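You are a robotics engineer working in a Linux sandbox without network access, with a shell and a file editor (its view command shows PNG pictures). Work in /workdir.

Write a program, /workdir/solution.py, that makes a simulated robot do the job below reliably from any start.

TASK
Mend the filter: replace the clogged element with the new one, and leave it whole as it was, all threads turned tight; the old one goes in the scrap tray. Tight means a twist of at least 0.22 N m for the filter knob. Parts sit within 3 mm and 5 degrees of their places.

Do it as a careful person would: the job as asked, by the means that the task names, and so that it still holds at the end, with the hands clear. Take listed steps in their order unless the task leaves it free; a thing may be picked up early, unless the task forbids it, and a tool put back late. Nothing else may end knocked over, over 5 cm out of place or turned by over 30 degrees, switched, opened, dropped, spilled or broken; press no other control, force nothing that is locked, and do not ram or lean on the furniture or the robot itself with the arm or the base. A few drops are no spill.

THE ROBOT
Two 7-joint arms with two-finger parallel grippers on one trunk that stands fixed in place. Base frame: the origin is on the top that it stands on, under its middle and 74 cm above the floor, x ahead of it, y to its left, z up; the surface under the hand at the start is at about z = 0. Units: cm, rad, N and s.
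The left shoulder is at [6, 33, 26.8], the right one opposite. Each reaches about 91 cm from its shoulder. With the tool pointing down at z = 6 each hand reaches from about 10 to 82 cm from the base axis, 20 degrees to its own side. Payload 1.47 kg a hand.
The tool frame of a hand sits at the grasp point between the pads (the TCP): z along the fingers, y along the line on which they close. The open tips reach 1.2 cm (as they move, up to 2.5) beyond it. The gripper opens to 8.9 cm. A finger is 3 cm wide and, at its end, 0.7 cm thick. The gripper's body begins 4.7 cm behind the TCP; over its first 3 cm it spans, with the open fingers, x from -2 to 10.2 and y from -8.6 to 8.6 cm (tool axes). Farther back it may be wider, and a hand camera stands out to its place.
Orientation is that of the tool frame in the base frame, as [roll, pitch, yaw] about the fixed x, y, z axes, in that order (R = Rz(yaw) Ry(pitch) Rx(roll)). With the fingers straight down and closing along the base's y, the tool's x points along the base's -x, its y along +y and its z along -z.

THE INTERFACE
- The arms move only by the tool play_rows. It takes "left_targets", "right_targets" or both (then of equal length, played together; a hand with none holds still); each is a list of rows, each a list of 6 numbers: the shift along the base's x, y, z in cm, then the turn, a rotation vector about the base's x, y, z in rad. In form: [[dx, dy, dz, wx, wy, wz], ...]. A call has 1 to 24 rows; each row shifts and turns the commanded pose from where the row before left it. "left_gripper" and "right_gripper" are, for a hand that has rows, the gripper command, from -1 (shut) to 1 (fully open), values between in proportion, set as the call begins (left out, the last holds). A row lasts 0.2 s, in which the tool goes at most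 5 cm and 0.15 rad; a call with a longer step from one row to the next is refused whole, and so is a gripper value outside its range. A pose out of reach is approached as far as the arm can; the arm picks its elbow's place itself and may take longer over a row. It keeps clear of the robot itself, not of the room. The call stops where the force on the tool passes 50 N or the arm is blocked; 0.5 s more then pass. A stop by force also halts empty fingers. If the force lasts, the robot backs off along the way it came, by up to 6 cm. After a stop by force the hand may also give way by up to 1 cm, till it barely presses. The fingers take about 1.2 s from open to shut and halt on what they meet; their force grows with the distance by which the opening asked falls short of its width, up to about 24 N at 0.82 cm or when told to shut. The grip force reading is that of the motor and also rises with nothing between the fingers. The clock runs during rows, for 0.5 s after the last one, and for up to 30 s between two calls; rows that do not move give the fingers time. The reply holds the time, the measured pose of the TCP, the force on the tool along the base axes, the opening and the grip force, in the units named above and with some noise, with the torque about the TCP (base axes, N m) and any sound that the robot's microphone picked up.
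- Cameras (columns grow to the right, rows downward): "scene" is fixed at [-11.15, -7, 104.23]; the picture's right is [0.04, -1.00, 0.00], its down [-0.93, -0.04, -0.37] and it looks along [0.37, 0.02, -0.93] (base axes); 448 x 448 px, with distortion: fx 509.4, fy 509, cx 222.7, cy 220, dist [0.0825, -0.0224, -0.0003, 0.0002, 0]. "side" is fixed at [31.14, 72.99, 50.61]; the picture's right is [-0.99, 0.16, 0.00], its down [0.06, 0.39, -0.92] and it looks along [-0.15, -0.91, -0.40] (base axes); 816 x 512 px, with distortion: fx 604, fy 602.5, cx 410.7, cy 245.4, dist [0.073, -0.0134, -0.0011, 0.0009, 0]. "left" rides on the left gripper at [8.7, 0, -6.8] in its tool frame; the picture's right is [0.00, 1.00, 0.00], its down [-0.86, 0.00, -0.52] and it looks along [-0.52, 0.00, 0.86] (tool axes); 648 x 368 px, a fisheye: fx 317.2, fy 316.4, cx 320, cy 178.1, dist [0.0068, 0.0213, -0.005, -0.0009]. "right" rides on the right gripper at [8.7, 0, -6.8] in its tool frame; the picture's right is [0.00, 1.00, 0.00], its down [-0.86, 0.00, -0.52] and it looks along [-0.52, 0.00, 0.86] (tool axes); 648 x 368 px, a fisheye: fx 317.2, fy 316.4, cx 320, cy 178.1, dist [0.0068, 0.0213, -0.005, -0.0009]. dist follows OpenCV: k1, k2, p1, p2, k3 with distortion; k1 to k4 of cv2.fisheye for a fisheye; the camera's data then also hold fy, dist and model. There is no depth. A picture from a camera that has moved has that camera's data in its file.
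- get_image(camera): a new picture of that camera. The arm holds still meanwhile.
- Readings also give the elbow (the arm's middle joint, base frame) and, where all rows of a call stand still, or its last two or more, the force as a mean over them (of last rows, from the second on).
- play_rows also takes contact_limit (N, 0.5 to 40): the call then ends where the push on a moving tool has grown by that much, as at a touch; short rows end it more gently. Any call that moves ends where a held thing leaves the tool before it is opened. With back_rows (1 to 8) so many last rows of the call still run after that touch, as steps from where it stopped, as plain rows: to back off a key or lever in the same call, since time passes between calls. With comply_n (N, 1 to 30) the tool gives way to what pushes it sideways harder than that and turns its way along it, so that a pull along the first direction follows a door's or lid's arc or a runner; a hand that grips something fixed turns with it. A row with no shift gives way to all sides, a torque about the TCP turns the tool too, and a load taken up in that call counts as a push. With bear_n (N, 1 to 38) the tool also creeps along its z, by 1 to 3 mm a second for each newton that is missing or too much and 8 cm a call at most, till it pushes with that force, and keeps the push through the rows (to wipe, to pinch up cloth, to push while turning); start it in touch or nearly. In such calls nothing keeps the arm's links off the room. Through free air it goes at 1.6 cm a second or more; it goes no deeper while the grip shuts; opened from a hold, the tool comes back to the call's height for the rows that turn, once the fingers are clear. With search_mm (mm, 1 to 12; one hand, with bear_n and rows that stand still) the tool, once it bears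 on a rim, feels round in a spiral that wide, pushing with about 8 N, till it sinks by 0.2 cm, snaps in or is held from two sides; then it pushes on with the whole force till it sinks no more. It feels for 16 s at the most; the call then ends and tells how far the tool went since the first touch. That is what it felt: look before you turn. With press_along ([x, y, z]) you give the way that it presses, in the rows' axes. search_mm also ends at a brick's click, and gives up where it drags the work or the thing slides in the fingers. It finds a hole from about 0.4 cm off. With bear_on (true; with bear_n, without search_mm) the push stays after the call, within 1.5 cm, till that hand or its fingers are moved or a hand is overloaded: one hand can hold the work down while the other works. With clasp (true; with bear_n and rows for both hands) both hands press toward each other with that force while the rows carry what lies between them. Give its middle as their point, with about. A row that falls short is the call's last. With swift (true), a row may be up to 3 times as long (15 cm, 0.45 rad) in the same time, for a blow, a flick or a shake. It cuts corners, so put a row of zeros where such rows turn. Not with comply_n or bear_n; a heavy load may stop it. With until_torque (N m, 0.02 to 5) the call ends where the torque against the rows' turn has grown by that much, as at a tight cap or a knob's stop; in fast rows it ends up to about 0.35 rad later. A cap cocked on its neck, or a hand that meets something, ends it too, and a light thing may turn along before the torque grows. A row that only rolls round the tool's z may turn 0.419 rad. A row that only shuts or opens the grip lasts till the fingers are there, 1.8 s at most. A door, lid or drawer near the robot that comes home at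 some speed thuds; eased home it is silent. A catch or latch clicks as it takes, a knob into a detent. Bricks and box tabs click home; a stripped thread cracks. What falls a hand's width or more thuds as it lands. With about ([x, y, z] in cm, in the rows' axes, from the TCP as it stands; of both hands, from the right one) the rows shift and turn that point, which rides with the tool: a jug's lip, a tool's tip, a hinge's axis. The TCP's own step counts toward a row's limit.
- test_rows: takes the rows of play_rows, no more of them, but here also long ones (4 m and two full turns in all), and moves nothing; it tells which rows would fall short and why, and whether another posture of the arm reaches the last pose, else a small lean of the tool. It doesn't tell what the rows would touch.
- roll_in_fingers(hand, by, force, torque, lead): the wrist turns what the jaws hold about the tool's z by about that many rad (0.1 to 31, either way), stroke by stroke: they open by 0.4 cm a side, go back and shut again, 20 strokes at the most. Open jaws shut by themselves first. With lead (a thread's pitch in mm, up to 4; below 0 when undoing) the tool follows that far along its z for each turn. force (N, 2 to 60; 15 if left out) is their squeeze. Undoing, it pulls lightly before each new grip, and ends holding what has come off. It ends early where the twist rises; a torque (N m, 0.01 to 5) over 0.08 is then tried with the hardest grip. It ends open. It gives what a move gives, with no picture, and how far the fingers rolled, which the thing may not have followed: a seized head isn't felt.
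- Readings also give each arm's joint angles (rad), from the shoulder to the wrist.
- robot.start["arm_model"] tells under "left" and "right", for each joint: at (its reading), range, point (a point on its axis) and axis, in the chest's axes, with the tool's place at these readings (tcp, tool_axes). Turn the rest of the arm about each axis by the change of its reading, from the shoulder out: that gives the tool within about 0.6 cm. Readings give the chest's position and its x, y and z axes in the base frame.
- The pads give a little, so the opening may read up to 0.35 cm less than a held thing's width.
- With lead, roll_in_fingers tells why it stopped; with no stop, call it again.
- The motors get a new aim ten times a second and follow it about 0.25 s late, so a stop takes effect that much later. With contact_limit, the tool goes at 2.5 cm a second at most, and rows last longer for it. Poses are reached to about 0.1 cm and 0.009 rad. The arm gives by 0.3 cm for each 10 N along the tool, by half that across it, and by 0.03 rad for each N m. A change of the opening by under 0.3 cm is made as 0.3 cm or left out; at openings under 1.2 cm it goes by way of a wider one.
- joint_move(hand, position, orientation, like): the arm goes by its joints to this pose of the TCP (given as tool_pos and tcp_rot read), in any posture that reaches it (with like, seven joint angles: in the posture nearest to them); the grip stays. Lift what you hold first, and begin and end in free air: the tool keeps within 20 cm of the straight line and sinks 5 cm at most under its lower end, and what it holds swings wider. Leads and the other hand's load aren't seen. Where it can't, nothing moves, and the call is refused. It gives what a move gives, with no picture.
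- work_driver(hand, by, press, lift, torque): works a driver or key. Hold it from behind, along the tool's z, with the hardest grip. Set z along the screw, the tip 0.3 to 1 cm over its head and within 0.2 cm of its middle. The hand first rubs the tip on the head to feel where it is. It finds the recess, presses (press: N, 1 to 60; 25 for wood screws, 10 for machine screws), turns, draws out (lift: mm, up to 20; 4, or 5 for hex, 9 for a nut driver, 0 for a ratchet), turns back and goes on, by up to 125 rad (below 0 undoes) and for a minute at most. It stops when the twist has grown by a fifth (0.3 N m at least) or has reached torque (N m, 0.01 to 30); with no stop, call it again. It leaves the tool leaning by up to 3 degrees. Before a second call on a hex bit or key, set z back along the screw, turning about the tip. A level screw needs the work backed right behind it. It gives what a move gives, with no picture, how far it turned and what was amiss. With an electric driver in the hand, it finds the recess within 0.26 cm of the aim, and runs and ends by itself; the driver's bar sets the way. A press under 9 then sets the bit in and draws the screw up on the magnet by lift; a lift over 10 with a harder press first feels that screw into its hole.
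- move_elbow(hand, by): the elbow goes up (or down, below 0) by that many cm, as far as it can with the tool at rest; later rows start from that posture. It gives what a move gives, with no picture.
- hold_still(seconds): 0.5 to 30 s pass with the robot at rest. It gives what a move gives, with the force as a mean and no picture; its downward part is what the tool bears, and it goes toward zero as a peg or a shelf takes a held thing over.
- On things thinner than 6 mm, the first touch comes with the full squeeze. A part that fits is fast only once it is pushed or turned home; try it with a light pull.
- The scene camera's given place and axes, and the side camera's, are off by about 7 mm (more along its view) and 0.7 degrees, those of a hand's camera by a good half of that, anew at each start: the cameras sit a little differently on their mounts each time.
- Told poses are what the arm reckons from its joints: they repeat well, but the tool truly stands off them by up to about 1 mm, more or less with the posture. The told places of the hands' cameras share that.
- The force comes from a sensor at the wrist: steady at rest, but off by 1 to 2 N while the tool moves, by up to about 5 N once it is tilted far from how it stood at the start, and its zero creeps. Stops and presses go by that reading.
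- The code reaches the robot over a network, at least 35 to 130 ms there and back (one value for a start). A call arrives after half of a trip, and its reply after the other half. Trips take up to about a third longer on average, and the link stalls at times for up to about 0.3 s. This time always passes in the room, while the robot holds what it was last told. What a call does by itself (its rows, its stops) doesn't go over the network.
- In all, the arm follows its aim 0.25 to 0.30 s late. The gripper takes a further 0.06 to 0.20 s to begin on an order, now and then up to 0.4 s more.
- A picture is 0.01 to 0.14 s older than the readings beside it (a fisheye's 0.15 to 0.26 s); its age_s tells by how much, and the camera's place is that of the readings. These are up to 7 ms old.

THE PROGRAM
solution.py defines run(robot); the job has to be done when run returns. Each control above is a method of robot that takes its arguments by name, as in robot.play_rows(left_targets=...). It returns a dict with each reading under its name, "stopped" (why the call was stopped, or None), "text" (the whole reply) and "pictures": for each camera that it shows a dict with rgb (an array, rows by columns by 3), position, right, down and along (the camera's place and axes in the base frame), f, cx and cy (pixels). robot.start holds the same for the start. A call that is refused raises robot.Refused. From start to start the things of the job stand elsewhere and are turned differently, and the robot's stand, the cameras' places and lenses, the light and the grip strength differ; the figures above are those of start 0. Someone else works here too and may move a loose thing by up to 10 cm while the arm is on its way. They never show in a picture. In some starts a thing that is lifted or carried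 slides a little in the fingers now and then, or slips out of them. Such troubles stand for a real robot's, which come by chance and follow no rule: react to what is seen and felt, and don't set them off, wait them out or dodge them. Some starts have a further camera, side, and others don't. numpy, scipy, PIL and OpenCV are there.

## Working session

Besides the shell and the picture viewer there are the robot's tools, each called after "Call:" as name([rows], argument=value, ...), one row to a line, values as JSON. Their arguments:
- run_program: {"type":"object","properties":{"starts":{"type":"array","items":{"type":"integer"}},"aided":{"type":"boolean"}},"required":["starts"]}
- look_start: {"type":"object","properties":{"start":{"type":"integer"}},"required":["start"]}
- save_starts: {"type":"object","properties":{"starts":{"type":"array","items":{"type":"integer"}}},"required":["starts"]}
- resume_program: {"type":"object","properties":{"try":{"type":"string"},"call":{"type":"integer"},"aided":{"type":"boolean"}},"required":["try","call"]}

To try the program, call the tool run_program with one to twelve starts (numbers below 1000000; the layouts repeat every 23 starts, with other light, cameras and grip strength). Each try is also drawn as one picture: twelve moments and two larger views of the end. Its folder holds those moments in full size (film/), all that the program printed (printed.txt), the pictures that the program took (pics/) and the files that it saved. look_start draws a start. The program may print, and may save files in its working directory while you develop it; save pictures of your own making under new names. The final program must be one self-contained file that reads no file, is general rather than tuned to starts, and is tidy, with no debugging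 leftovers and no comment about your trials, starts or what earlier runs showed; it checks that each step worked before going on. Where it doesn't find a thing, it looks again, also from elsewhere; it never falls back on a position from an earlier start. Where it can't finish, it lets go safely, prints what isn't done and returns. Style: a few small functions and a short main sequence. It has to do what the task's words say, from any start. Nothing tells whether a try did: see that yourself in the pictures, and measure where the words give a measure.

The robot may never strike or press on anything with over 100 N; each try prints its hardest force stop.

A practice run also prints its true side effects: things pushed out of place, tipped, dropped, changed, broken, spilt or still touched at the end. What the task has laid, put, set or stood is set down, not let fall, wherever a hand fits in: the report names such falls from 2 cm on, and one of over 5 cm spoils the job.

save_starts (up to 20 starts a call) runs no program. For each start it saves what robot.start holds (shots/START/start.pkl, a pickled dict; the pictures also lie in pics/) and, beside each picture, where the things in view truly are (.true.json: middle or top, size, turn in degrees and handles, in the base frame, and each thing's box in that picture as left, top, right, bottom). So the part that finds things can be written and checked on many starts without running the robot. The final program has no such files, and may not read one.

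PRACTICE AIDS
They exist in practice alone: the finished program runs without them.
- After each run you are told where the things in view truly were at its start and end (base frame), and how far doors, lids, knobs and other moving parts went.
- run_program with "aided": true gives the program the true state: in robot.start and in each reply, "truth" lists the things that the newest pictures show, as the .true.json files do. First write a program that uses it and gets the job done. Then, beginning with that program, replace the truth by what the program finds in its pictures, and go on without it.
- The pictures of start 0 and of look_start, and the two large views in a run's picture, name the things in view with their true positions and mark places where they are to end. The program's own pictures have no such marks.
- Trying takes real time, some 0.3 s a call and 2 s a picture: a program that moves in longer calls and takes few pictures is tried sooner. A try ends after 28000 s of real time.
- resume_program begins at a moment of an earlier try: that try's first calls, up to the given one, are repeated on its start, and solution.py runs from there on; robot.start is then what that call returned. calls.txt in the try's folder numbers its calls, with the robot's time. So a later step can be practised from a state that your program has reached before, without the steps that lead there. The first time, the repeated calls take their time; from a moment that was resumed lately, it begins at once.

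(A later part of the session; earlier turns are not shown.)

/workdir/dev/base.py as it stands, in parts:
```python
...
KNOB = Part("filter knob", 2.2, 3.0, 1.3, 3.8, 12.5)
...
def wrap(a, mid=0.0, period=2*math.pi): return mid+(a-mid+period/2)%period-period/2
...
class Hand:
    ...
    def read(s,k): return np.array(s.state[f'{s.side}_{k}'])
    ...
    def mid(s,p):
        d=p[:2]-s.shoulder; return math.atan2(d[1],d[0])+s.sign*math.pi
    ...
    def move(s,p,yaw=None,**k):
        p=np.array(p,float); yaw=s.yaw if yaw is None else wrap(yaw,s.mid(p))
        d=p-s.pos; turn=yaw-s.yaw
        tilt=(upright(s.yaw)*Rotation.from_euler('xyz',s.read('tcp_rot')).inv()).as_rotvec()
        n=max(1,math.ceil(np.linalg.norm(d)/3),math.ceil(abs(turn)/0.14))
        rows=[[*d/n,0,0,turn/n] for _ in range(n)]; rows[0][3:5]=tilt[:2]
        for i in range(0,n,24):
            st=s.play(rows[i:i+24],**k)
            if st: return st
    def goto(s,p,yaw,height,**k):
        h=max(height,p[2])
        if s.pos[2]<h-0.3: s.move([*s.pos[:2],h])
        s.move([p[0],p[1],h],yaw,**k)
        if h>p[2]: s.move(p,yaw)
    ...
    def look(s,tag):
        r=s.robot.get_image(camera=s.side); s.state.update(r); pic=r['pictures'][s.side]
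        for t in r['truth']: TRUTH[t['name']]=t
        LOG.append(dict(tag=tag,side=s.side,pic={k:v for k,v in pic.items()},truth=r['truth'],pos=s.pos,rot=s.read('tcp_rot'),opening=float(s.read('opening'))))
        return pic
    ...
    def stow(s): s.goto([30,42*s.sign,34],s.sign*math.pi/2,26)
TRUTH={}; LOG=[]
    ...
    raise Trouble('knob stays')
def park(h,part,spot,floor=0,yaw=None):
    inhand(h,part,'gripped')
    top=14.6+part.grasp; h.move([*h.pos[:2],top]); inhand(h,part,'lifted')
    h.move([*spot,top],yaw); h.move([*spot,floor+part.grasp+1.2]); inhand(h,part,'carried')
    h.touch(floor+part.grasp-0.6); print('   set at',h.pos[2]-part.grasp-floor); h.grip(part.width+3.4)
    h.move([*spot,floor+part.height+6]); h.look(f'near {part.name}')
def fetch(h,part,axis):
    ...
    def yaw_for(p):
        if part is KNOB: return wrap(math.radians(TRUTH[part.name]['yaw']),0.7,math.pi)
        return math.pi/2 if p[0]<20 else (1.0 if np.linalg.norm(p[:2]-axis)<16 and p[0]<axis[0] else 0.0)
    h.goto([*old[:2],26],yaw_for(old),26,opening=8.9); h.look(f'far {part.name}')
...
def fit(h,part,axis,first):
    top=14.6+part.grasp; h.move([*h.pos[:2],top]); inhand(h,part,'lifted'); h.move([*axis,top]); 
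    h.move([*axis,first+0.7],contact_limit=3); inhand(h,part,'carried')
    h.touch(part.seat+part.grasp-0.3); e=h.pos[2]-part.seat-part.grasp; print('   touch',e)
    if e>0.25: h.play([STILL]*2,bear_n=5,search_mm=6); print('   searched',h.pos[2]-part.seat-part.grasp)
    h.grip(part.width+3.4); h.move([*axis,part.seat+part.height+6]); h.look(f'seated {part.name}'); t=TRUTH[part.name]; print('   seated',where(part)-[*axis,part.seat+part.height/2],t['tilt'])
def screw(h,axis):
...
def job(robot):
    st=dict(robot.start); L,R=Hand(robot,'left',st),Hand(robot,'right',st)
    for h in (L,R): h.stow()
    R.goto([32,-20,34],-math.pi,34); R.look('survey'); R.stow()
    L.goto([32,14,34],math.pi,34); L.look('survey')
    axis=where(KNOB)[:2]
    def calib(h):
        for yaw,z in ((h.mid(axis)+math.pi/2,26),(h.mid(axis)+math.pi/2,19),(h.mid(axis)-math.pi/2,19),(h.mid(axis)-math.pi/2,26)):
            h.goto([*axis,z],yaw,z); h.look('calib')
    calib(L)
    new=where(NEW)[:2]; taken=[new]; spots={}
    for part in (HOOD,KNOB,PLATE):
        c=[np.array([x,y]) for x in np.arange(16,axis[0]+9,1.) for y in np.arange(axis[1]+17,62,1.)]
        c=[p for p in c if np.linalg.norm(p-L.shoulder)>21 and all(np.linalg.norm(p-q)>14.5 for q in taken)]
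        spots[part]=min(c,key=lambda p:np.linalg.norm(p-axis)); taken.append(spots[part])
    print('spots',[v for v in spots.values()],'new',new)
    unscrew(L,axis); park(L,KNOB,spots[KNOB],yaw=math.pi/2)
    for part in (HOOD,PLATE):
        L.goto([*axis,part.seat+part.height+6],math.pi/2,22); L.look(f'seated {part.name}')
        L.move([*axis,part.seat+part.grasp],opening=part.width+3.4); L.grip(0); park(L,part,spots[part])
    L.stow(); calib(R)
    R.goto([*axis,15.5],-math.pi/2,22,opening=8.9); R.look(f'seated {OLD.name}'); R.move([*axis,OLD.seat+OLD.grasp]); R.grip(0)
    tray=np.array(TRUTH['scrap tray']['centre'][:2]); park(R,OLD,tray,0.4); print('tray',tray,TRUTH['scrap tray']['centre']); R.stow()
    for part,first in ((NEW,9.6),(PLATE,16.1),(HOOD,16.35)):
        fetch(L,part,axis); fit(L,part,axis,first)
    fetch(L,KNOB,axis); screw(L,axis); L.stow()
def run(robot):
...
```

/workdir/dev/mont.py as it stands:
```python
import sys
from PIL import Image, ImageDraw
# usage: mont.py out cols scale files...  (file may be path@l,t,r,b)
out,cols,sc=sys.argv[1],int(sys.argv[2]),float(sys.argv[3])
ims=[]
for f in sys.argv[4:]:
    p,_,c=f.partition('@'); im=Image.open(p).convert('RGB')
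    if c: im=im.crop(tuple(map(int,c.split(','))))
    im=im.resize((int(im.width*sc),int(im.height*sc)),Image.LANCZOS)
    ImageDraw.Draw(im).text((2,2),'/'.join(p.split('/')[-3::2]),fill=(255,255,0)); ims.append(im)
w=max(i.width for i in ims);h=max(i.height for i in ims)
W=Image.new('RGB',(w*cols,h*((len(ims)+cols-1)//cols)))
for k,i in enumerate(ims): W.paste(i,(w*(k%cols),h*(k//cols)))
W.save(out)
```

```bash
cd /workdir && python - <<'E'
import pickle,json,glob
d=pickle.load(open('shots/0/start.pkl','rb'))
print(d['arm_model'])
print({k:v for k,v in d['pictures']['left'].items() if k!='rgb'})
for s in range(23):
    d=pickle.load(open(f'shots/{s}/start.pkl','rb'))
    th={}
    for f in glob.glob(f'shots/{s}/pics/*.true.json'):
        for t in json.load(open(f))['things']: th[t['name']]=t
    g=lambda n: th[n]['centre'][:2] if n in th else None
    print(s,g('filter knob'),'new',g('new element'),'leaf',g('leaflet'),th.get('leaflet',{}).get('yaw'),'box',g('tool box lid'),[n for n in th if n not in ('filter knob','new element','leaflet','tool box lid','clogged element','filter hood','hold-down plate','scrap tray','tray')], d['left_joint angles'])
E
tail -30 runs/013_start1/printed.txt; tail -30 runs/013_start1/calls.txt | cut -c1-250
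```

```text
{'left': {'at': [0.82572, -0.32673, -0.18413, 1.93365, -0.05969, 1.52856, -2.48605], 'range': [[-3.05433, 3.05433], [-2.02458, 2.05949], [-3.05433, 3.05433], [-0.05236, 3.15905], [-3.05433, 3.05433], [-1.65806, 3.10669], [-3.05433, 3.05433]], 'point': [[6.0, 33.0, 0.0], [6.0, 33.0, 0.0], [-0.37, 39.91, 27.75], [3.65, 36.97, 29.41], [31.35, 16.33, 35.73], [31.35, 16.33, 35.73], [37.39, 11.71, 26.04]], 'axis': [[0.0, 0.0, -1.0], [0.735, 0.6781, 0.0], [0.2176, -0.2358, -0.9471], [0.605, 0.7941, -0.0587], [-0.7933, 0.6075, 0.0412], [0.608, 0.7939, 0.0009], [-0.0014, -0.0001, 1.0]], 'slides': [False, False, False, False, False, False, False], 'tcp': [37.41, 11.71, 11.06], 'tool_axes': [[-1.0, -0.0021, -0.0014], [-0.0021, 1.0, 0.0001], [0.0014, 0.0001, -1.0]]}, 'right': {'at': [1.04406, -0.70546, -0.40701, 2.19911, -0.26197, 1.6071, -2.42566], 'range': [[-3.05433, 3.05433], [-2.02458, 2.05949], [-3.05433, 3.05433], [-0.05236, 3.15905], [-3.05433, 3.05433], [-1.65806, 3.10669], [-3.05433, 3.05433]], 'point': [[6.0, -33.0, 0.0], [6.0, -33.0, 0.0], [-3.55, -49.42, 22.31], [0.09, -47.29, 25.44], [26.99, -26.45, 34.09], [26.99, -26.45, 34.09], [32.71, -21.48, 24.38]], 'axis': [[0.0, 0.0, 1.0], [-0.8644, 0.5028, 0.0], [-0.326, -0.5605, 0.7613], [-0.6423, 0.7222, 0.2566], [0.7528, 0.6574, 0.0342], [-0.6577, 0.7533, -0.0022], [-0.0001, -0.003, -1.0]], 'slides': [False, False, False, False, False, False, False], 'tcp': [32.71, -21.52, 9.4], 'tool_axes': [[-1.0, -0.0018, 0.0001], [-0.0018, 1.0, -0.003], [-0.0001, -0.003, -1.0]]}}
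{'position': array([28.74, 11.72, 44.6 ]), 'right': array([-2.1e-03,  1.0e+00, -7.0e-04]), 'down': array([0.8558, 0.0022, 0.5174]), 'along': array([ 5.174e-01,  6.000e-04, -8.558e-01]), 'f': 317.2, 'cx': 320.0, 'cy': 178.1, 'fy': 316.4, 'dist': array([ 0.0068,  0.0213, -0.005 , -0.0009]), 'model': 'fisheye', 'age_s': 0.254}
0 [22.3, 0.0] new [18.7, 21.7] leaf [50.8, -4.7] -87.0 box [55.2, 47.0] [] [0.826, -0.326, -0.183, 1.934, -0.059, 1.529, -2.485]
1 [32.3, 5.0] new [31.2, 32.9] leaf [55.3, 3.7] -94.0 box None [] [1.18, -0.524, -0.456, 1.888, -0.225, 1.728, -2.398]
2 [22.3, -5.0] new [35.8, -0.8] leaf [53.9, -7.1] -96.0 box None [] [0.906, -0.091, 0.049, 1.726, 0.005, 1.506, -2.187]
3 [22.3, 5.0] new [24.4, 31.2] leaf [50.8, 8.1] -94.0 box None [] [1.049, -0.473, -0.377, 1.909, -0.171, 1.676, -2.447]
4 [27.3, 10.0] new [10.3, 22.1] leaf [46.8, 11.5] -91.0 box None [] [1.175, -0.632, -0.456, 2.004, -0.267, 1.716, -2.384]
5 [27.3, 5.0] new [35.3, 24.1] leaf [57.1, -2.2] -87.0 box None [] [1.089, -0.372, -0.393, 1.772, -0.141, 1.716, -2.442]
6 [27.3, 10.0] new [30.2, 38.0] leaf [53.7, 2.3] -77.0 box [60.2, 57.0] [] [0.946, -0.801, -0.496, 2.087, -0.356, 1.777, -2.63]
7 [22.3, 0.0] new [28.4, 35.0] leaf [51.3, -3.0] -83.0 box [55.2, 47.0] [] [0.833, -0.436, -0.225, 2.042, -0.094, 1.525, -2.508]
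8 [22.3, 0.0] new [30.9, 16.2] leaf [52.4, -2.7] -96.0 box None [] [1.021, -0.267, -0.323, 1.766, -0.086, 1.63, -2.438]
9 [32.3, 0.0] new [41.7, 30.3] leaf [58.9, -2.1] -93.0 box None [] [1.101, -0.459, -0.415, 2.021, -0.18, 1.546, -2.414]
10 [27.3, 0.0] new [14.9, 10.6] leaf [57.5, -4.0] -84.0 box None [] [1.225, -0.302, -0.309, 1.778, -0.091, 1.651, -2.22]
11 [27.3, 5.0] new [28.6, 23.4] leaf [53.1, 5.8] -99.0 box None [] [1.093, -0.62, -0.442, 2.199, -0.251, 1.517, -2.402]
12 [27.3, 5.0] new [28.8, 34.6] leaf [57.7, -3.1] -102.0 box [60.2, 52.0] ['tool box'] [1.262, -0.803, -0.702, 2.194, -0.483, 1.611, -2.429]
13 [22.3, 5.0] new [15.3, 18.6] leaf [46.2, 5.2] -108.0 box None [] [1.07, -0.49, -0.391, 1.904, -0.182, 1.693, -2.442]
14 [27.3, 5.0] new [26.8, 40.0] leaf [56.8, 5.3] -102.0 box [60.2, 52.0] [] [1.436, -0.794, -0.785, 2.135, -0.531, 1.62, -2.34]
15 [27.3, 5.0] new [43.4, 23.4] leaf [59.5, 2.2] -91.0 box None [] [1.101, -0.393, -0.405, 1.918, -0.15, 1.587, -2.419]
16 [27.3, 0.0] new [35.8, 32.1] leaf [56.6, -6.9] -89.0 box None [] [1.098, -0.405, -0.401, 1.894, -0.155, 1.623, -2.424]
17 [32.3, 10.0] new [34.9, 30.9] leaf [58.0, 1.6] -84.0 box None [] [1.133, -0.824, -0.421, 2.114, -0.312, 1.794, -2.375]
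18 [27.3, 10.0] new [20.8, 24.5] leaf [52.4, 9.4] -85.0 box None [] [1.19, -0.641, -0.45, 1.922, -0.271, 1.803, -2.384]
19 [32.3, -5.0] new [29.0, 15.4] leaf [57.1, -2.9] -104.0 box None [] [0.637, -0.056, 0.099, 1.553, 0.005, 1.644, -2.405]
20 [27.3, 0.0] new [27.5, 28.2] leaf [52.8, -5.5] -97.0 box [60.2, 47.0] [] [0.745, -0.483, -0.18, 2.175, -0.084, 1.445, -2.545]
21 [27.3, 5.0] new [33.9, 21.7] leaf [58.6, 2.6] -92.0 box None [] [0.939, -0.435, -0.305, 2.119, -0.127, 1.442, -2.464]
22 [32.3, -5.0] new [41.5, 19.5] leaf [56.3, -13.4] -87.0 box None [] [0.668, -0.3, 0.131, 1.847, 0.038, 1.593, -2.346]
   >> 323.7 ["left hand out of reach, approached as far as the arm can: row 1, 2 (row 1: the arm would meet the robot's body; short by 0.0 cm and 0.0 rad)", 'the left tool went since the first touch: [0.21, -0.51, -0.01]']
   searched 4.27
   >> 326.3 ["left hand out of reach, approached as far as the arm can: row 1 (row 1: the arm would meet the robot's body; short by 0.8 cm and 0.0 rad)"]
   seated [ 4.9 11.4 -8.9] 0
344.2 gripped filter hood in hand [ 0.06  0.04 -0.11] tilt 0 op 3.59 gf 27.4
345.8 lifted filter hood in hand [ 0.05 -0.03 -0.01] tilt 0 op 3.59 gf 28.3
351.5 carried filter hood in hand [ 0.12  0.01 -0.09] tilt 0 op 3.59 gf 28.2
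   touch 2.610000000000001
   >> 360.9 ['the left tool went since the first touch: [-0.19, 0.16, 0.0]', 'stopped in row 2 (left hand): it sank and bears again, or is held from two sides; the commanded pose is now the measured one']
   searched 0.0600000000000005
   seated [-0.1   0.1  -0.03] 0
374.6 gripped filter knob in hand [-0.01 -0.01 -0.09] tilt 0 op 1.32 gf 28.4
376.4 lifted filter knob in hand [-0.03  0.01 -0.12] tilt 0 op 1.32 gf 27.3
381.0 carried filter knob in hand [-0.    0.01 -0.1 ] tilt 0 op 1.27 gf 27.5
   knob touch 16.99
   >> 487.0 ['stopped in row 6 (left hand): the torque grew by the amount asked; the commanded pose is now the measured one']
   tight 110.1 [0.07 0.05 0.04]
   tight 107.9 [0.09 0.06 0.05]
   tight 105.7 [0.09 0.07 0.06]
   tight 103.2 [0.12 0.08 0.07]
   tight 101.1 [0.12 0.11 0.08]
   tight 98.8 [0.26 0.12 0.1 ]
   tight 96.4 [0.19 0.13 0.07]
   tight 94.4 [0.07 0.1  0.1 ]
   tight 92.0 [0.35 0.07 0.3 ]
   tight 89.8 [0.3  0.27 0.22]
   tight 87.6 [0.35 0.13 0.32]
   tight 85.3 [0.44 0.4  0.14]
   tight 83.2 [0.39 0.46 0.42]
{'name': 'filter knob', 'centre': [32.3, 5.0, 13.9], 'size': [4.4, 2.0, 3.0], 'yaw': -97.0, 'tilt': 0, 'foot_top_z': [12.4, 15.4]}
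311 500.7 s play_rows
312 501.9 s play_rows
313 502.6 s play_rows
314 503.4 s play_rows
315 504.6 s play_rows
316 505.4 s play_rows
317 506.1 s play_rows
318 507.3 s play_rows
319 508.1 s play_rows
320 508.9 s play_rows
321 510.0 s play_rows
322 510.8 s play_rows
323 511.6 s play_rows
324 512.8 s play_rows
325 513.5 s play_rows
326 514.3 s play_rows
327 515.5 s play_rows
328 516.3 s play_rows
329 517.0 s play_rows
330 518.2 s play_rows
331 519.0 s play_rows
332 519.8 s play_rows
333 520.9 s play_rows
334 521.7 s play_rows
335 522.5 s play_rows
336 524.1 s play_rows
337 525.0 s play_rows
338 525.1 s get_image
339 526.5 s play_rows
340 529.7 s play_rows
```

```bash
cd /workdir && head -70 runs/013_start1/printed.txt | cut -c1-330; ls runs/013_start1 runs/013_start1/pics | head -80
```

```text
spots [array([41., 22.]), array([41., 44.]), array([24., 46.])] new [31.2 32.9]
loosen -0.03 loosen -0.05 loosen -0.05 loosen -0.04 loosen -0.03 off after 10 16.96783620787343
158.6 gripped filter knob in hand [-0.04 -0.01 -0.13] tilt 0 op 1.32 gf 27.9
159.4 lifted filter knob in hand [ 0.02 -0.06 -0.1 ] tilt 0 op 1.27 gf 27.8
165.2 carried filter knob in hand [-0.03  0.05 -0.13] tilt 0 op 1.27 gf 28.2
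   set at 0.11000000000000032
178.8 gripped filter hood in hand [ 0.06 -0.04 -0.07] tilt 0 op 3.59 gf 27.3
180.4 lifted filter hood in hand [ 0.01  0.02 -0.08] tilt 0 op 3.59 gf 27.4
184.8 carried filter hood in hand [ 0.09  0.04 -0.12] tilt 0 op 3.59 gf 28.1
   set at 0.0600000000000005
197.4 gripped hold-down plate in hand [-0.06  0.01  0.06] tilt 0 op 2.19 gf 27.5
198.6 lifted hold-down plate in hand [-0.01 -0.05  0.1 ] tilt 0 op 2.19 gf 27.7
203.6 carried hold-down plate in hand [-0.12  0.02  0.06] tilt 0 op 2.19 gf 28.2
   set at -0.04999999999999982
233.7 gripped clogged element in hand [-0.05  0.03  0.05] tilt 0 op 5.59 gf 27.4
235.2 lifted clogged element in hand [-0.02  0.05  0.01] tilt 0 op 5.59 gf 26.4
239.9 carried clogged element in hand [-0.03 -0.06  0.  ] tilt 0 op 5.59 gf 27.0
   set at -5.551115123125783e-16
tray [ 35.8 -28. ] [35.8, -28.0, 1.8]
260.4 gripped new element in hand [-0.04 -0.04  0.03] tilt 0 op 5.51 gf 27.3
262.0 lifted new element in hand [-0.08  0.01 -0.08] tilt 0 op 5.51 gf 27.0
269.3 carried new element in hand [-0.03  0.03 -0.01] tilt 0 op 5.51 gf 27.4
   touch 0.02999999999999936
   seated [0.   0.   0.05] 0
293.9 gripped hold-down plate in hand [-0.02 -0.01 -0.01] tilt 0 op 2.19 gf 28.4
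295.5 lifted hold-down plate in hand [0.01 0.01 0.  ] tilt 0 op 2.19 gf 28.1
   >> 298.9 ["left hand out of reach, approached as far as the arm can: row 14 (row 14: the arm would meet the robot's body; short by 1.2 cm and 0.0 rad)"]
   >> 299.7 ["left hand out of reach, approached as far as the arm can: row 1 (row 1: the arm would meet the robot's body; short by 1.4 cm and 0.0 rad)"]
299.7 carried hold-down plate in hand [-0.    0.05 -0.04] tilt 0 op 2.19 gf 27.4
   touch 5.609999999999999
   >> 323.7 ["left hand out of reach, approached as far as the arm can: row 1, 2 (row 1: the arm would meet the robot's body; short by 0.0 cm and 0.0 rad)", 'the left tool went since the first touch: [0.21, -0.51, -0.01]']
   searched 4.27
   >> 326.3 ["left hand out of reach, approached as far as the arm can: row 1 (row 1: the arm would meet the robot's body; short by 0.8 cm and 0.0 rad)"]
   seated [ 4.9 11.4 -8.9] 0
344.2 gripped filter hood in hand [ 0.06  0.04 -0.11] tilt 0 op 3.59 gf 27.4
345.8 lifted filter hood in hand [ 0.05 -0.03 -0.01] tilt 0 op 3.59 gf 28.3
351.5 carried filter hood in hand [ 0.12  0.01 -0.09] tilt 0 op 3.59 gf 28.2
   touch 2.610000000000001
   >> 360.9 ['the left tool went since the first touch: [-0.19, 0.16, 0.0]', 'stopped in row 2 (left hand): it sank and bears again, or is held from two sides; the commanded pose is now the measured one']
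   searched 0.0600000000000005
   seated [-0.1   0.1  -0.03] 0
374.6 gripped filter knob in hand [-0.01 -0.01 -0.09] tilt 0 op 1.32 gf 28.4
376.4 lifted filter knob in hand [-0.03  0.01 -0.12] tilt 0 op 1.32 gf 27.3
381.0 carried filter knob in hand [-0.    0.01 -0.1 ] tilt 0 op 1.27 gf 27.5
   knob touch 16.99
   >> 487.0 ['stopped in row 6 (left hand): the torque grew by the amount asked; the commanded pose is now the measured one']
   tight 110.1 [0.07 0.05 0.04]
   tight 107.9 [0.09 0.06 0.05]
   tight 105.7 [0.09 0.07 0.06]
   tight 103.2 [0.12 0.08 0.07]
   tight 101.1 [0.12 0.11 0.08]
   tight 98.8 [0.26 0.12 0.1 ]
   tight 96.4 [0.19 0.13 0.07]
   tight 94.4 [0.07 0.1  0.1 ]
   tight 92.0 [0.35 0.07 0.3 ]
   tight 89.8 [0.3  0.27 0.22]
   tight 87.6 [0.35 0.13 0.32]
   tight 85.3 [0.44 0.4  0.14]
   tight 83.2 [0.39 0.46 0.42]
{'name': 'filter knob', 'centre': [32.3, 5.0, 13.9], 'size': [4.4, 2.0, 3.0], 'yaw': -97.0, 'tilt': 0, 'foot_top_z': [12.4, 15.4]}
runs/013_start1:
calls.txt
film
film.png
log.pkl
pics
printed.txt
solution.py

runs/013_start1/pics:
000_left.json
000_left.png
000_right.json
000_right.png
000_scene.json
000_scene.png
000_side.json
000_side.png
005_right.json
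005_right.png
009_left.json
009_left.png
012_left.json
012_left.png
014_left.json
014_left.png
017_left.json
017_left.png
020_left.json
020_left.png
025_left.json
025_left.png
123_left.json
123_left.png
125_left.json
125_left.png
129_left.json
129_left.png
133_left.json
133_left.png
138_left.json
138_left.png
141_left.json
141_left.png
143_left.json
143_left.png
147_left.json
147_left.png
151_left.json
151_left.png
156_left.json
156_left.png
159_left.json
159_left.png
161_left.json
161_left.png
164_left.json
164_left.png
169_left.json
169_left.png
173_right.json
173_right.png
176_right.json
176_right.png
178_right.json
178_right.png
181_right.json
181_right.png
185_right.json
185_right.png
188_right.json
188_right.png
190_right.json
190_right.png
193_right.json
193_right.png
198_right.json
198_right.png
202_left.json
202_left.png
```

```bash
cd /workdir && grep -n -E " 29[0-9]\.[0-9] s| 28[0-9]\.[0-9] s| 27[0-9]\.[0-9] s" runs/013_start1/calls.txt | cut -c1-200; cat runs/013_start1/pics/202_left.json; cat dev/lib0.py
```

```text
183:183 272.4 s play_rows
184:184 274.2 s play_rows
185:185 275.4 s play_rows
186:186 275.4 s get_image
187:187 276.8 s play_rows
188:188 282.2 s play_rows
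189:189 286.9 s play_rows
190:190 287.0 s get_image
191:191 287.8 s play_rows
192:192 289.8 s play_rows
193:193 289.8 s get_image
194:194 292.2 s play_rows
195:195 292.3 s get_image
196:196 293.9 s play_rows
197:197 293.9 s get_image
198:198 295.5 s play_rows
199:199 295.6 s get_image
200:200 298.9 s play_rows
201:201 299.7 s play_rows
202:202 299.8 s get_image
{"position": [22.61, 32.81, 32.76], "right": [0.0031, 1.0, 0.0007], "down": [0.8558, -0.003, 0.5173], "along": [0.5173, -0.001, -0.8558], "f": 317.2, "cx": 320.0, "cy": 178.1, "fy": 316.4, "dist": [0.0068, 0.0213, -0.005, -0.0009], "model": "fisheye", "age_s": 0.191}import numpy as np, math, json
np.set_printoptions(suppress=True,precision=3)
from scipy.spatial.transform import Rotation as Rot
def down(yaw): return Rot.from_euler('xyz',[np.pi,0,np.pi+yaw])
class Arm:
    def __init__(s,bot,side):
        s.bot,s.side=bot,side; s.yaw=None; s.sync()
    def get(s,k): return np.array(s.bot.last[s.side+'_'+k])
    @property
    def pos(s): return s.get('tool_pos')
    @property
    def F(s): return s.get('force')
    @property
    def rot(s): return Rot.from_euler('xyz',s.get('tcp_rot'))
    def sync(s):
        y=s.get('tcp_rot')[2]-np.pi
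        j=s.get('joint angles'); sg=1 if s.side=='right' else -1
        sh=s.pos[:2]-[6,-33*sg]
        ref=np.arctan2(sh[1],sh[0])+sg*(-j[6]-np.pi)
        s.yaw=ref+(y-ref+np.pi)%(2*np.pi)-np.pi
        s.cp=s.pos.copy(); s.cr=s.rot
    def rows(s,rows,grip=None,**k):
        a={s.side+'_targets':[list(map(float,r)) for r in rows]}
        if grip is not None: a[s.side+'_gripper']=float(grip)
        for r in rows:
            s.yaw+=r[5]; s.cp=s.cp+r[:3]; s.cr=Rot.from_rotvec(r[3:])*s.cr
        r=s.bot.call('play_rows',**a,**k)
        if r['stopped'] or 'bear_n' in k or 'comply_n' in k: s.sync()
        return r
    def go(s,p,yaw=None,step=3.5,grip=None,still=0,**k):
        yaw=s.yaw if yaw is None else yaw
        for _ in range(5):
            d=np.array(p,float)-s.cp; dy=yaw-s.yaw
            tilt=(down(s.yaw)*s.cr.inv()).as_rotvec()
            roll=np.linalg.norm(d)<1e-6
            n=max(1,math.ceil(np.linalg.norm(d)/step),math.ceil(abs(dy)/(0.3 if roll else 0.14)))
            m=min(n,21)
            rows=[[*(d/n),0,0,dy/n] for _ in range(m)]
            if np.linalg.norm(tilt)>1e-4:
                rows=[[0,0,0,*tilt]]+rows; s.yaw-=tilt[2]
            r=s.rows(rows+[[0]*6]*still,grip,**k)
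            if m==n or r['stopped']: return r
    def fine(s,p,n=4,tol=0.015):
        for _ in range(n):
            e=np.array(p)-s.pos; w=(down(s.yaw)*s.rot.inv()).as_rotvec()
            if np.abs(e).max()<tol and np.abs(w).max()<0.003: break
            s.rows([[*e,*w]]); s.yaw-=w[2]
            print('      fine',e,w,'->',np.array(p)-s.pos)
    def grip(s,g,n=1): return s.rows([[0]*6]*n,g)
    def show(s,tag=''):
        print(tag,'t',s.bot.last['t'],s.side[0],'pos',s.pos,'e',s.pos-s.cp,'er',(s.rot*s.cr.inv()).as_rotvec(),'F',s.get('force'),'T',s.get('torque'),'op',s.get('opening'),'gf',s.get('gripper_force'),'j7',s.get('joint angles')[6])
class Bot:
    def __init__(s,robot):
        s.robot=robot; s.last=dict(robot.start); s.truth={}; s._t(robot.start)
        s.L,s.R=Arm(s,'left'),Arm(s,'right')
    def _t(s,r):
        for x in r.get('truth') or []: s.truth[x['name']]=x
    def call(s,name,**k):
        r=getattr(s.robot,name)(**k); s.last.update(r); s._t(r)
        extra=[l for l in r['text'].split('\n') if not l.startswith(('t:','left_','right_','chest','taken')) and 'joints allow' not in l]
        if extra: print('   >>',name,extra)
        return r
    def pic(s,c): return s.call('get_image',camera=c)['pictures'][c]
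    def tr(s,n):
        x=s.truth[n]; return n,x.get('centre'),x.get('yaw'),x.get('tilt')
```

```bash
cd /workdir && P=runs/013_start1/pics && python dev/mont.py v/a.png 3 1 $P/005_right.png $P/009_left.png $P/012_left.png $P/014_left.png $P/025_left.png $P/123_left.png $P/133_left.png $P/138_left.png $P/141_left.png $P/151_left.png $P/156_left.png $P/159_left.png
```

```text
(no output)
```

View /workdir/v/a.png

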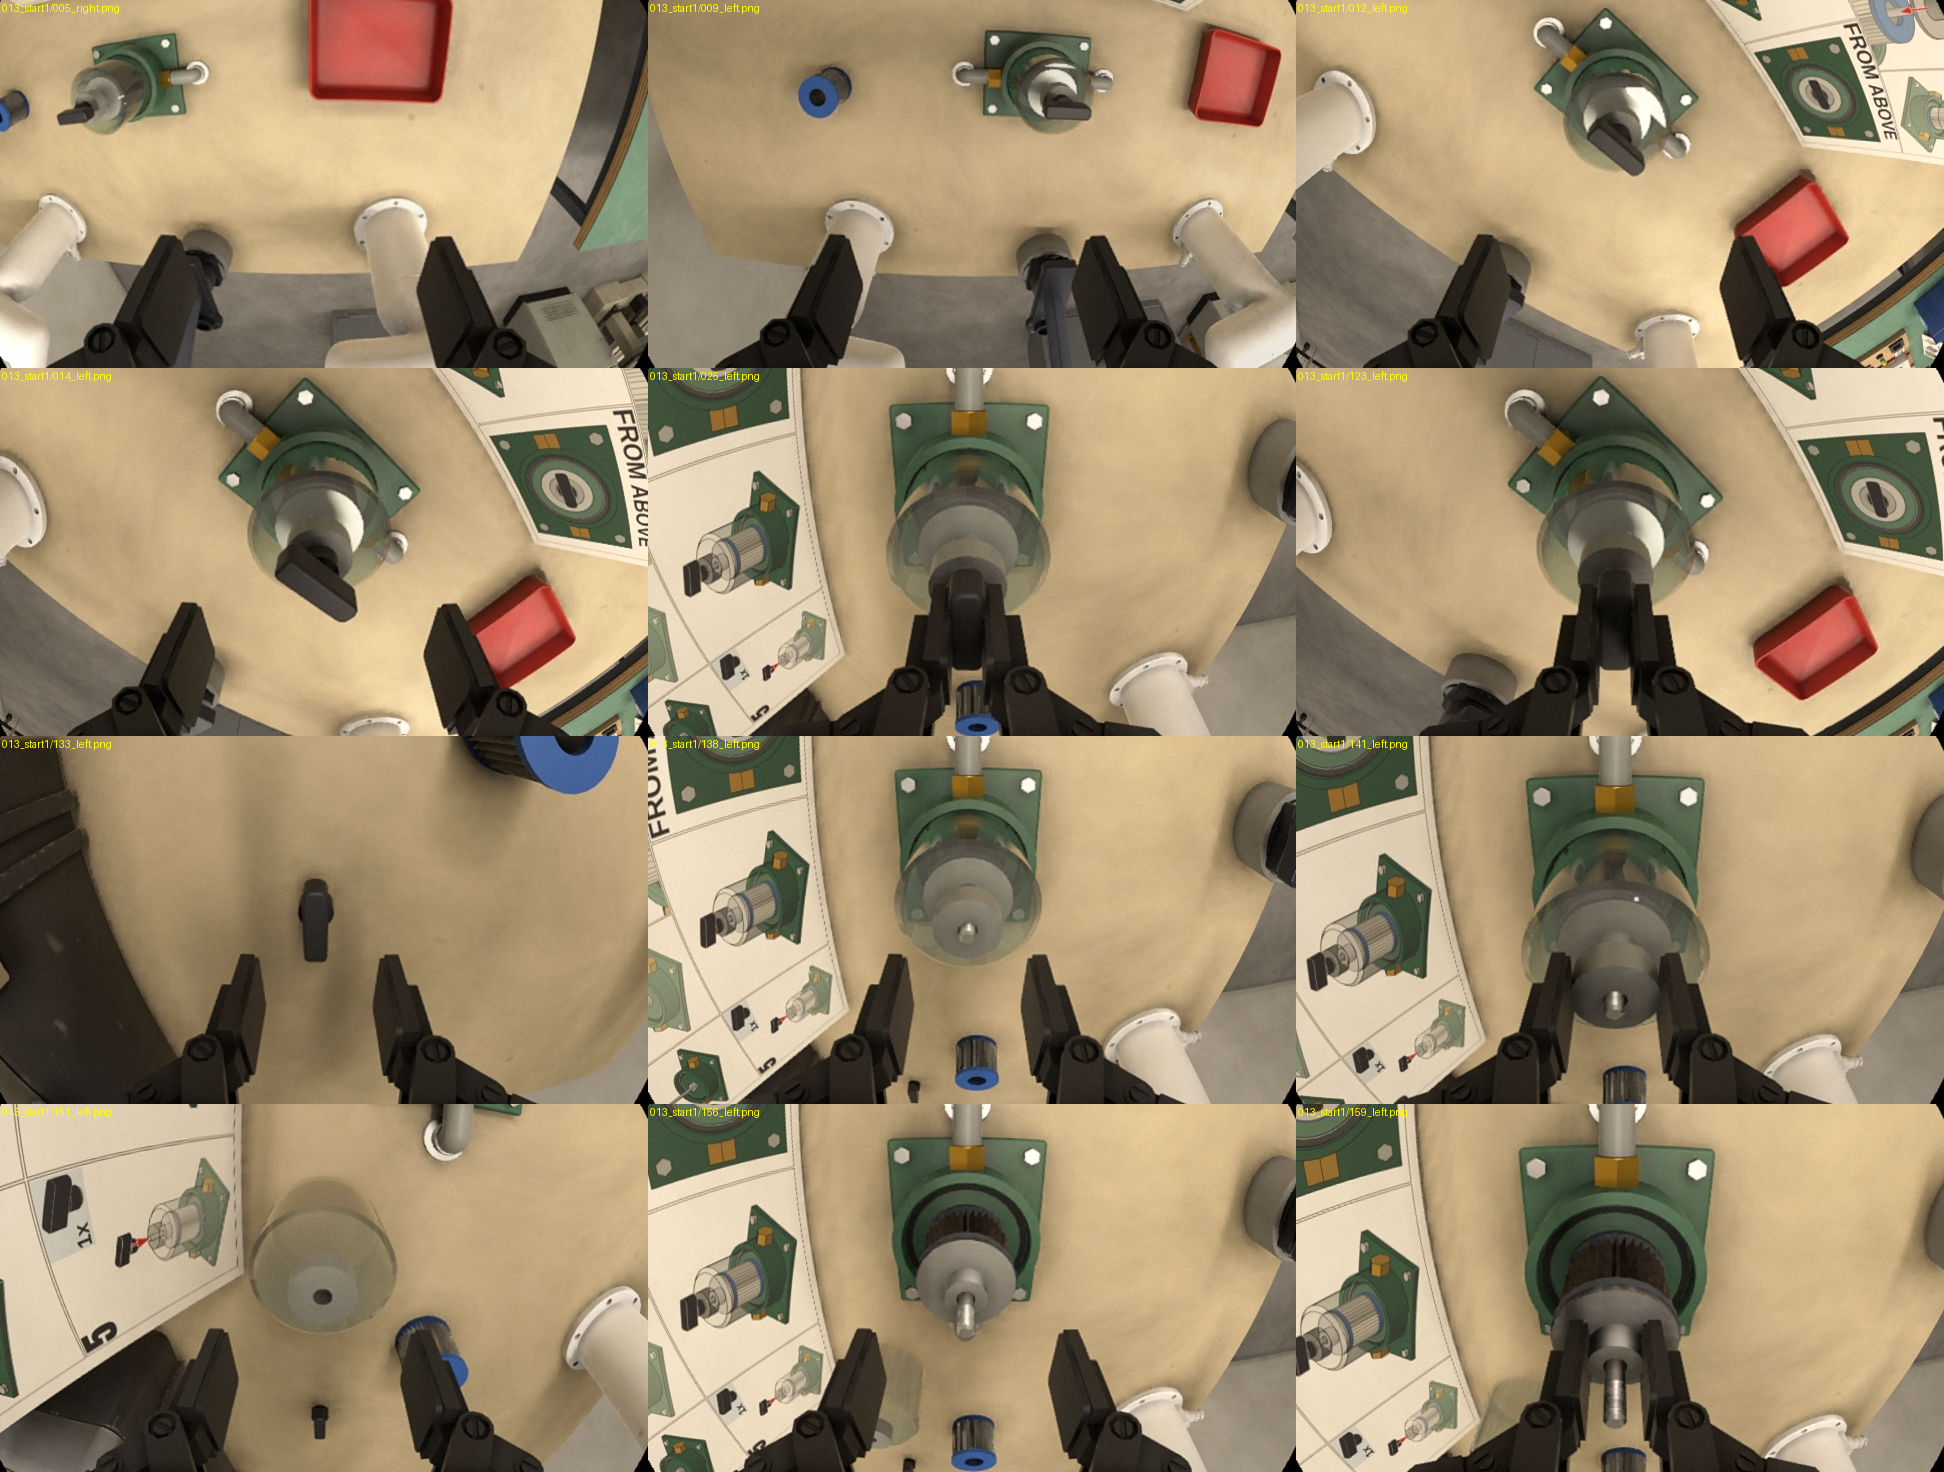

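```bash
cd /workdir && python - <<'E'
s=open('dev/base.py').read()
s=s.replace("p=np.array(p,float); yaw=s.yaw if yaw is None else wrap(yaw,s.mid(p))","p=np.array(p,float); m=s.mid(p); yaw=float(np.clip(s.yaw,m-2.6,m+2.6)) if yaw is None else wrap(yaw,m)")
s=s.replace("""    L.goto([32,14,34],math.pi,34); L.look('survey')
""","""    L.goto([36,30,34],math.pi/2,34); L.look('survey')
    L.goto([32,14,34],math.pi,34); L.look('survey')
""")
s=s.replace("""    L.stow(); calib(R)
""","""    L.goto([36,30,34],math.pi/2,34); L.look('survey')
    L.goto([36,30,34],math.pi,34); L.look('survey')
    L.stow(); calib(R)
""")
s=s.replace("""        fetch(L,part,axis); fit(L,part,axis,first)
    fetch(L,KNOB,axis); screw(L,axis); L.stow()""","""        for k in range(3):
            try: fetch(L,part,axis); fit(L,part,axis,first); break
            except Trouble:
                if TRUTH[part.name]['tilt']>10: raise
    for k in range(3):
        try: fetch(L,KNOB,axis); screw(L,axis); break
        except Trouble as e:
            print('KNOB trouble',e)
            if str(e)!='lost' or TRUTH[KNOB.name]['tilt']>10: raise
    L.stow()""")
s=s.replace("""def park(h,part,spot,floor=0,yaw=None):
""","""def park(h,part,spot,floor=0,yaw=None):
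    try: park1(h,part,spot,floor,yaw)
    except Trouble:
        if TRUTH[part.name]['tilt']>10 or TRUTH[part.name]['foot_top_z'][0]>1: raise
def park1(h,part,spot,floor=0,yaw=None):
""")
s=s.replace("return math.pi/2 if p[0]<20 else (1.0 if np.linalg.norm(p[:2]-axis)<16 and p[0]<axis[0] else 0.0)","return 1.0 if np.linalg.norm(p[:2]-axis)<16 and p[0]<axis[0] else math.pi/2 if p[0]<36 or p[1]>axis[1]+12 else 0.0")
s=s.replace("c=[np.array([x,y]) for x in np.arange(16,axis[0]+9,1.)","c=[np.array([x,y]) for x in np.arange(16,axis[0]+7,1.)")
open('dev/base.py','w').write(s); open('solution.py','w').write(s)
E
```

```text
(no output)
```

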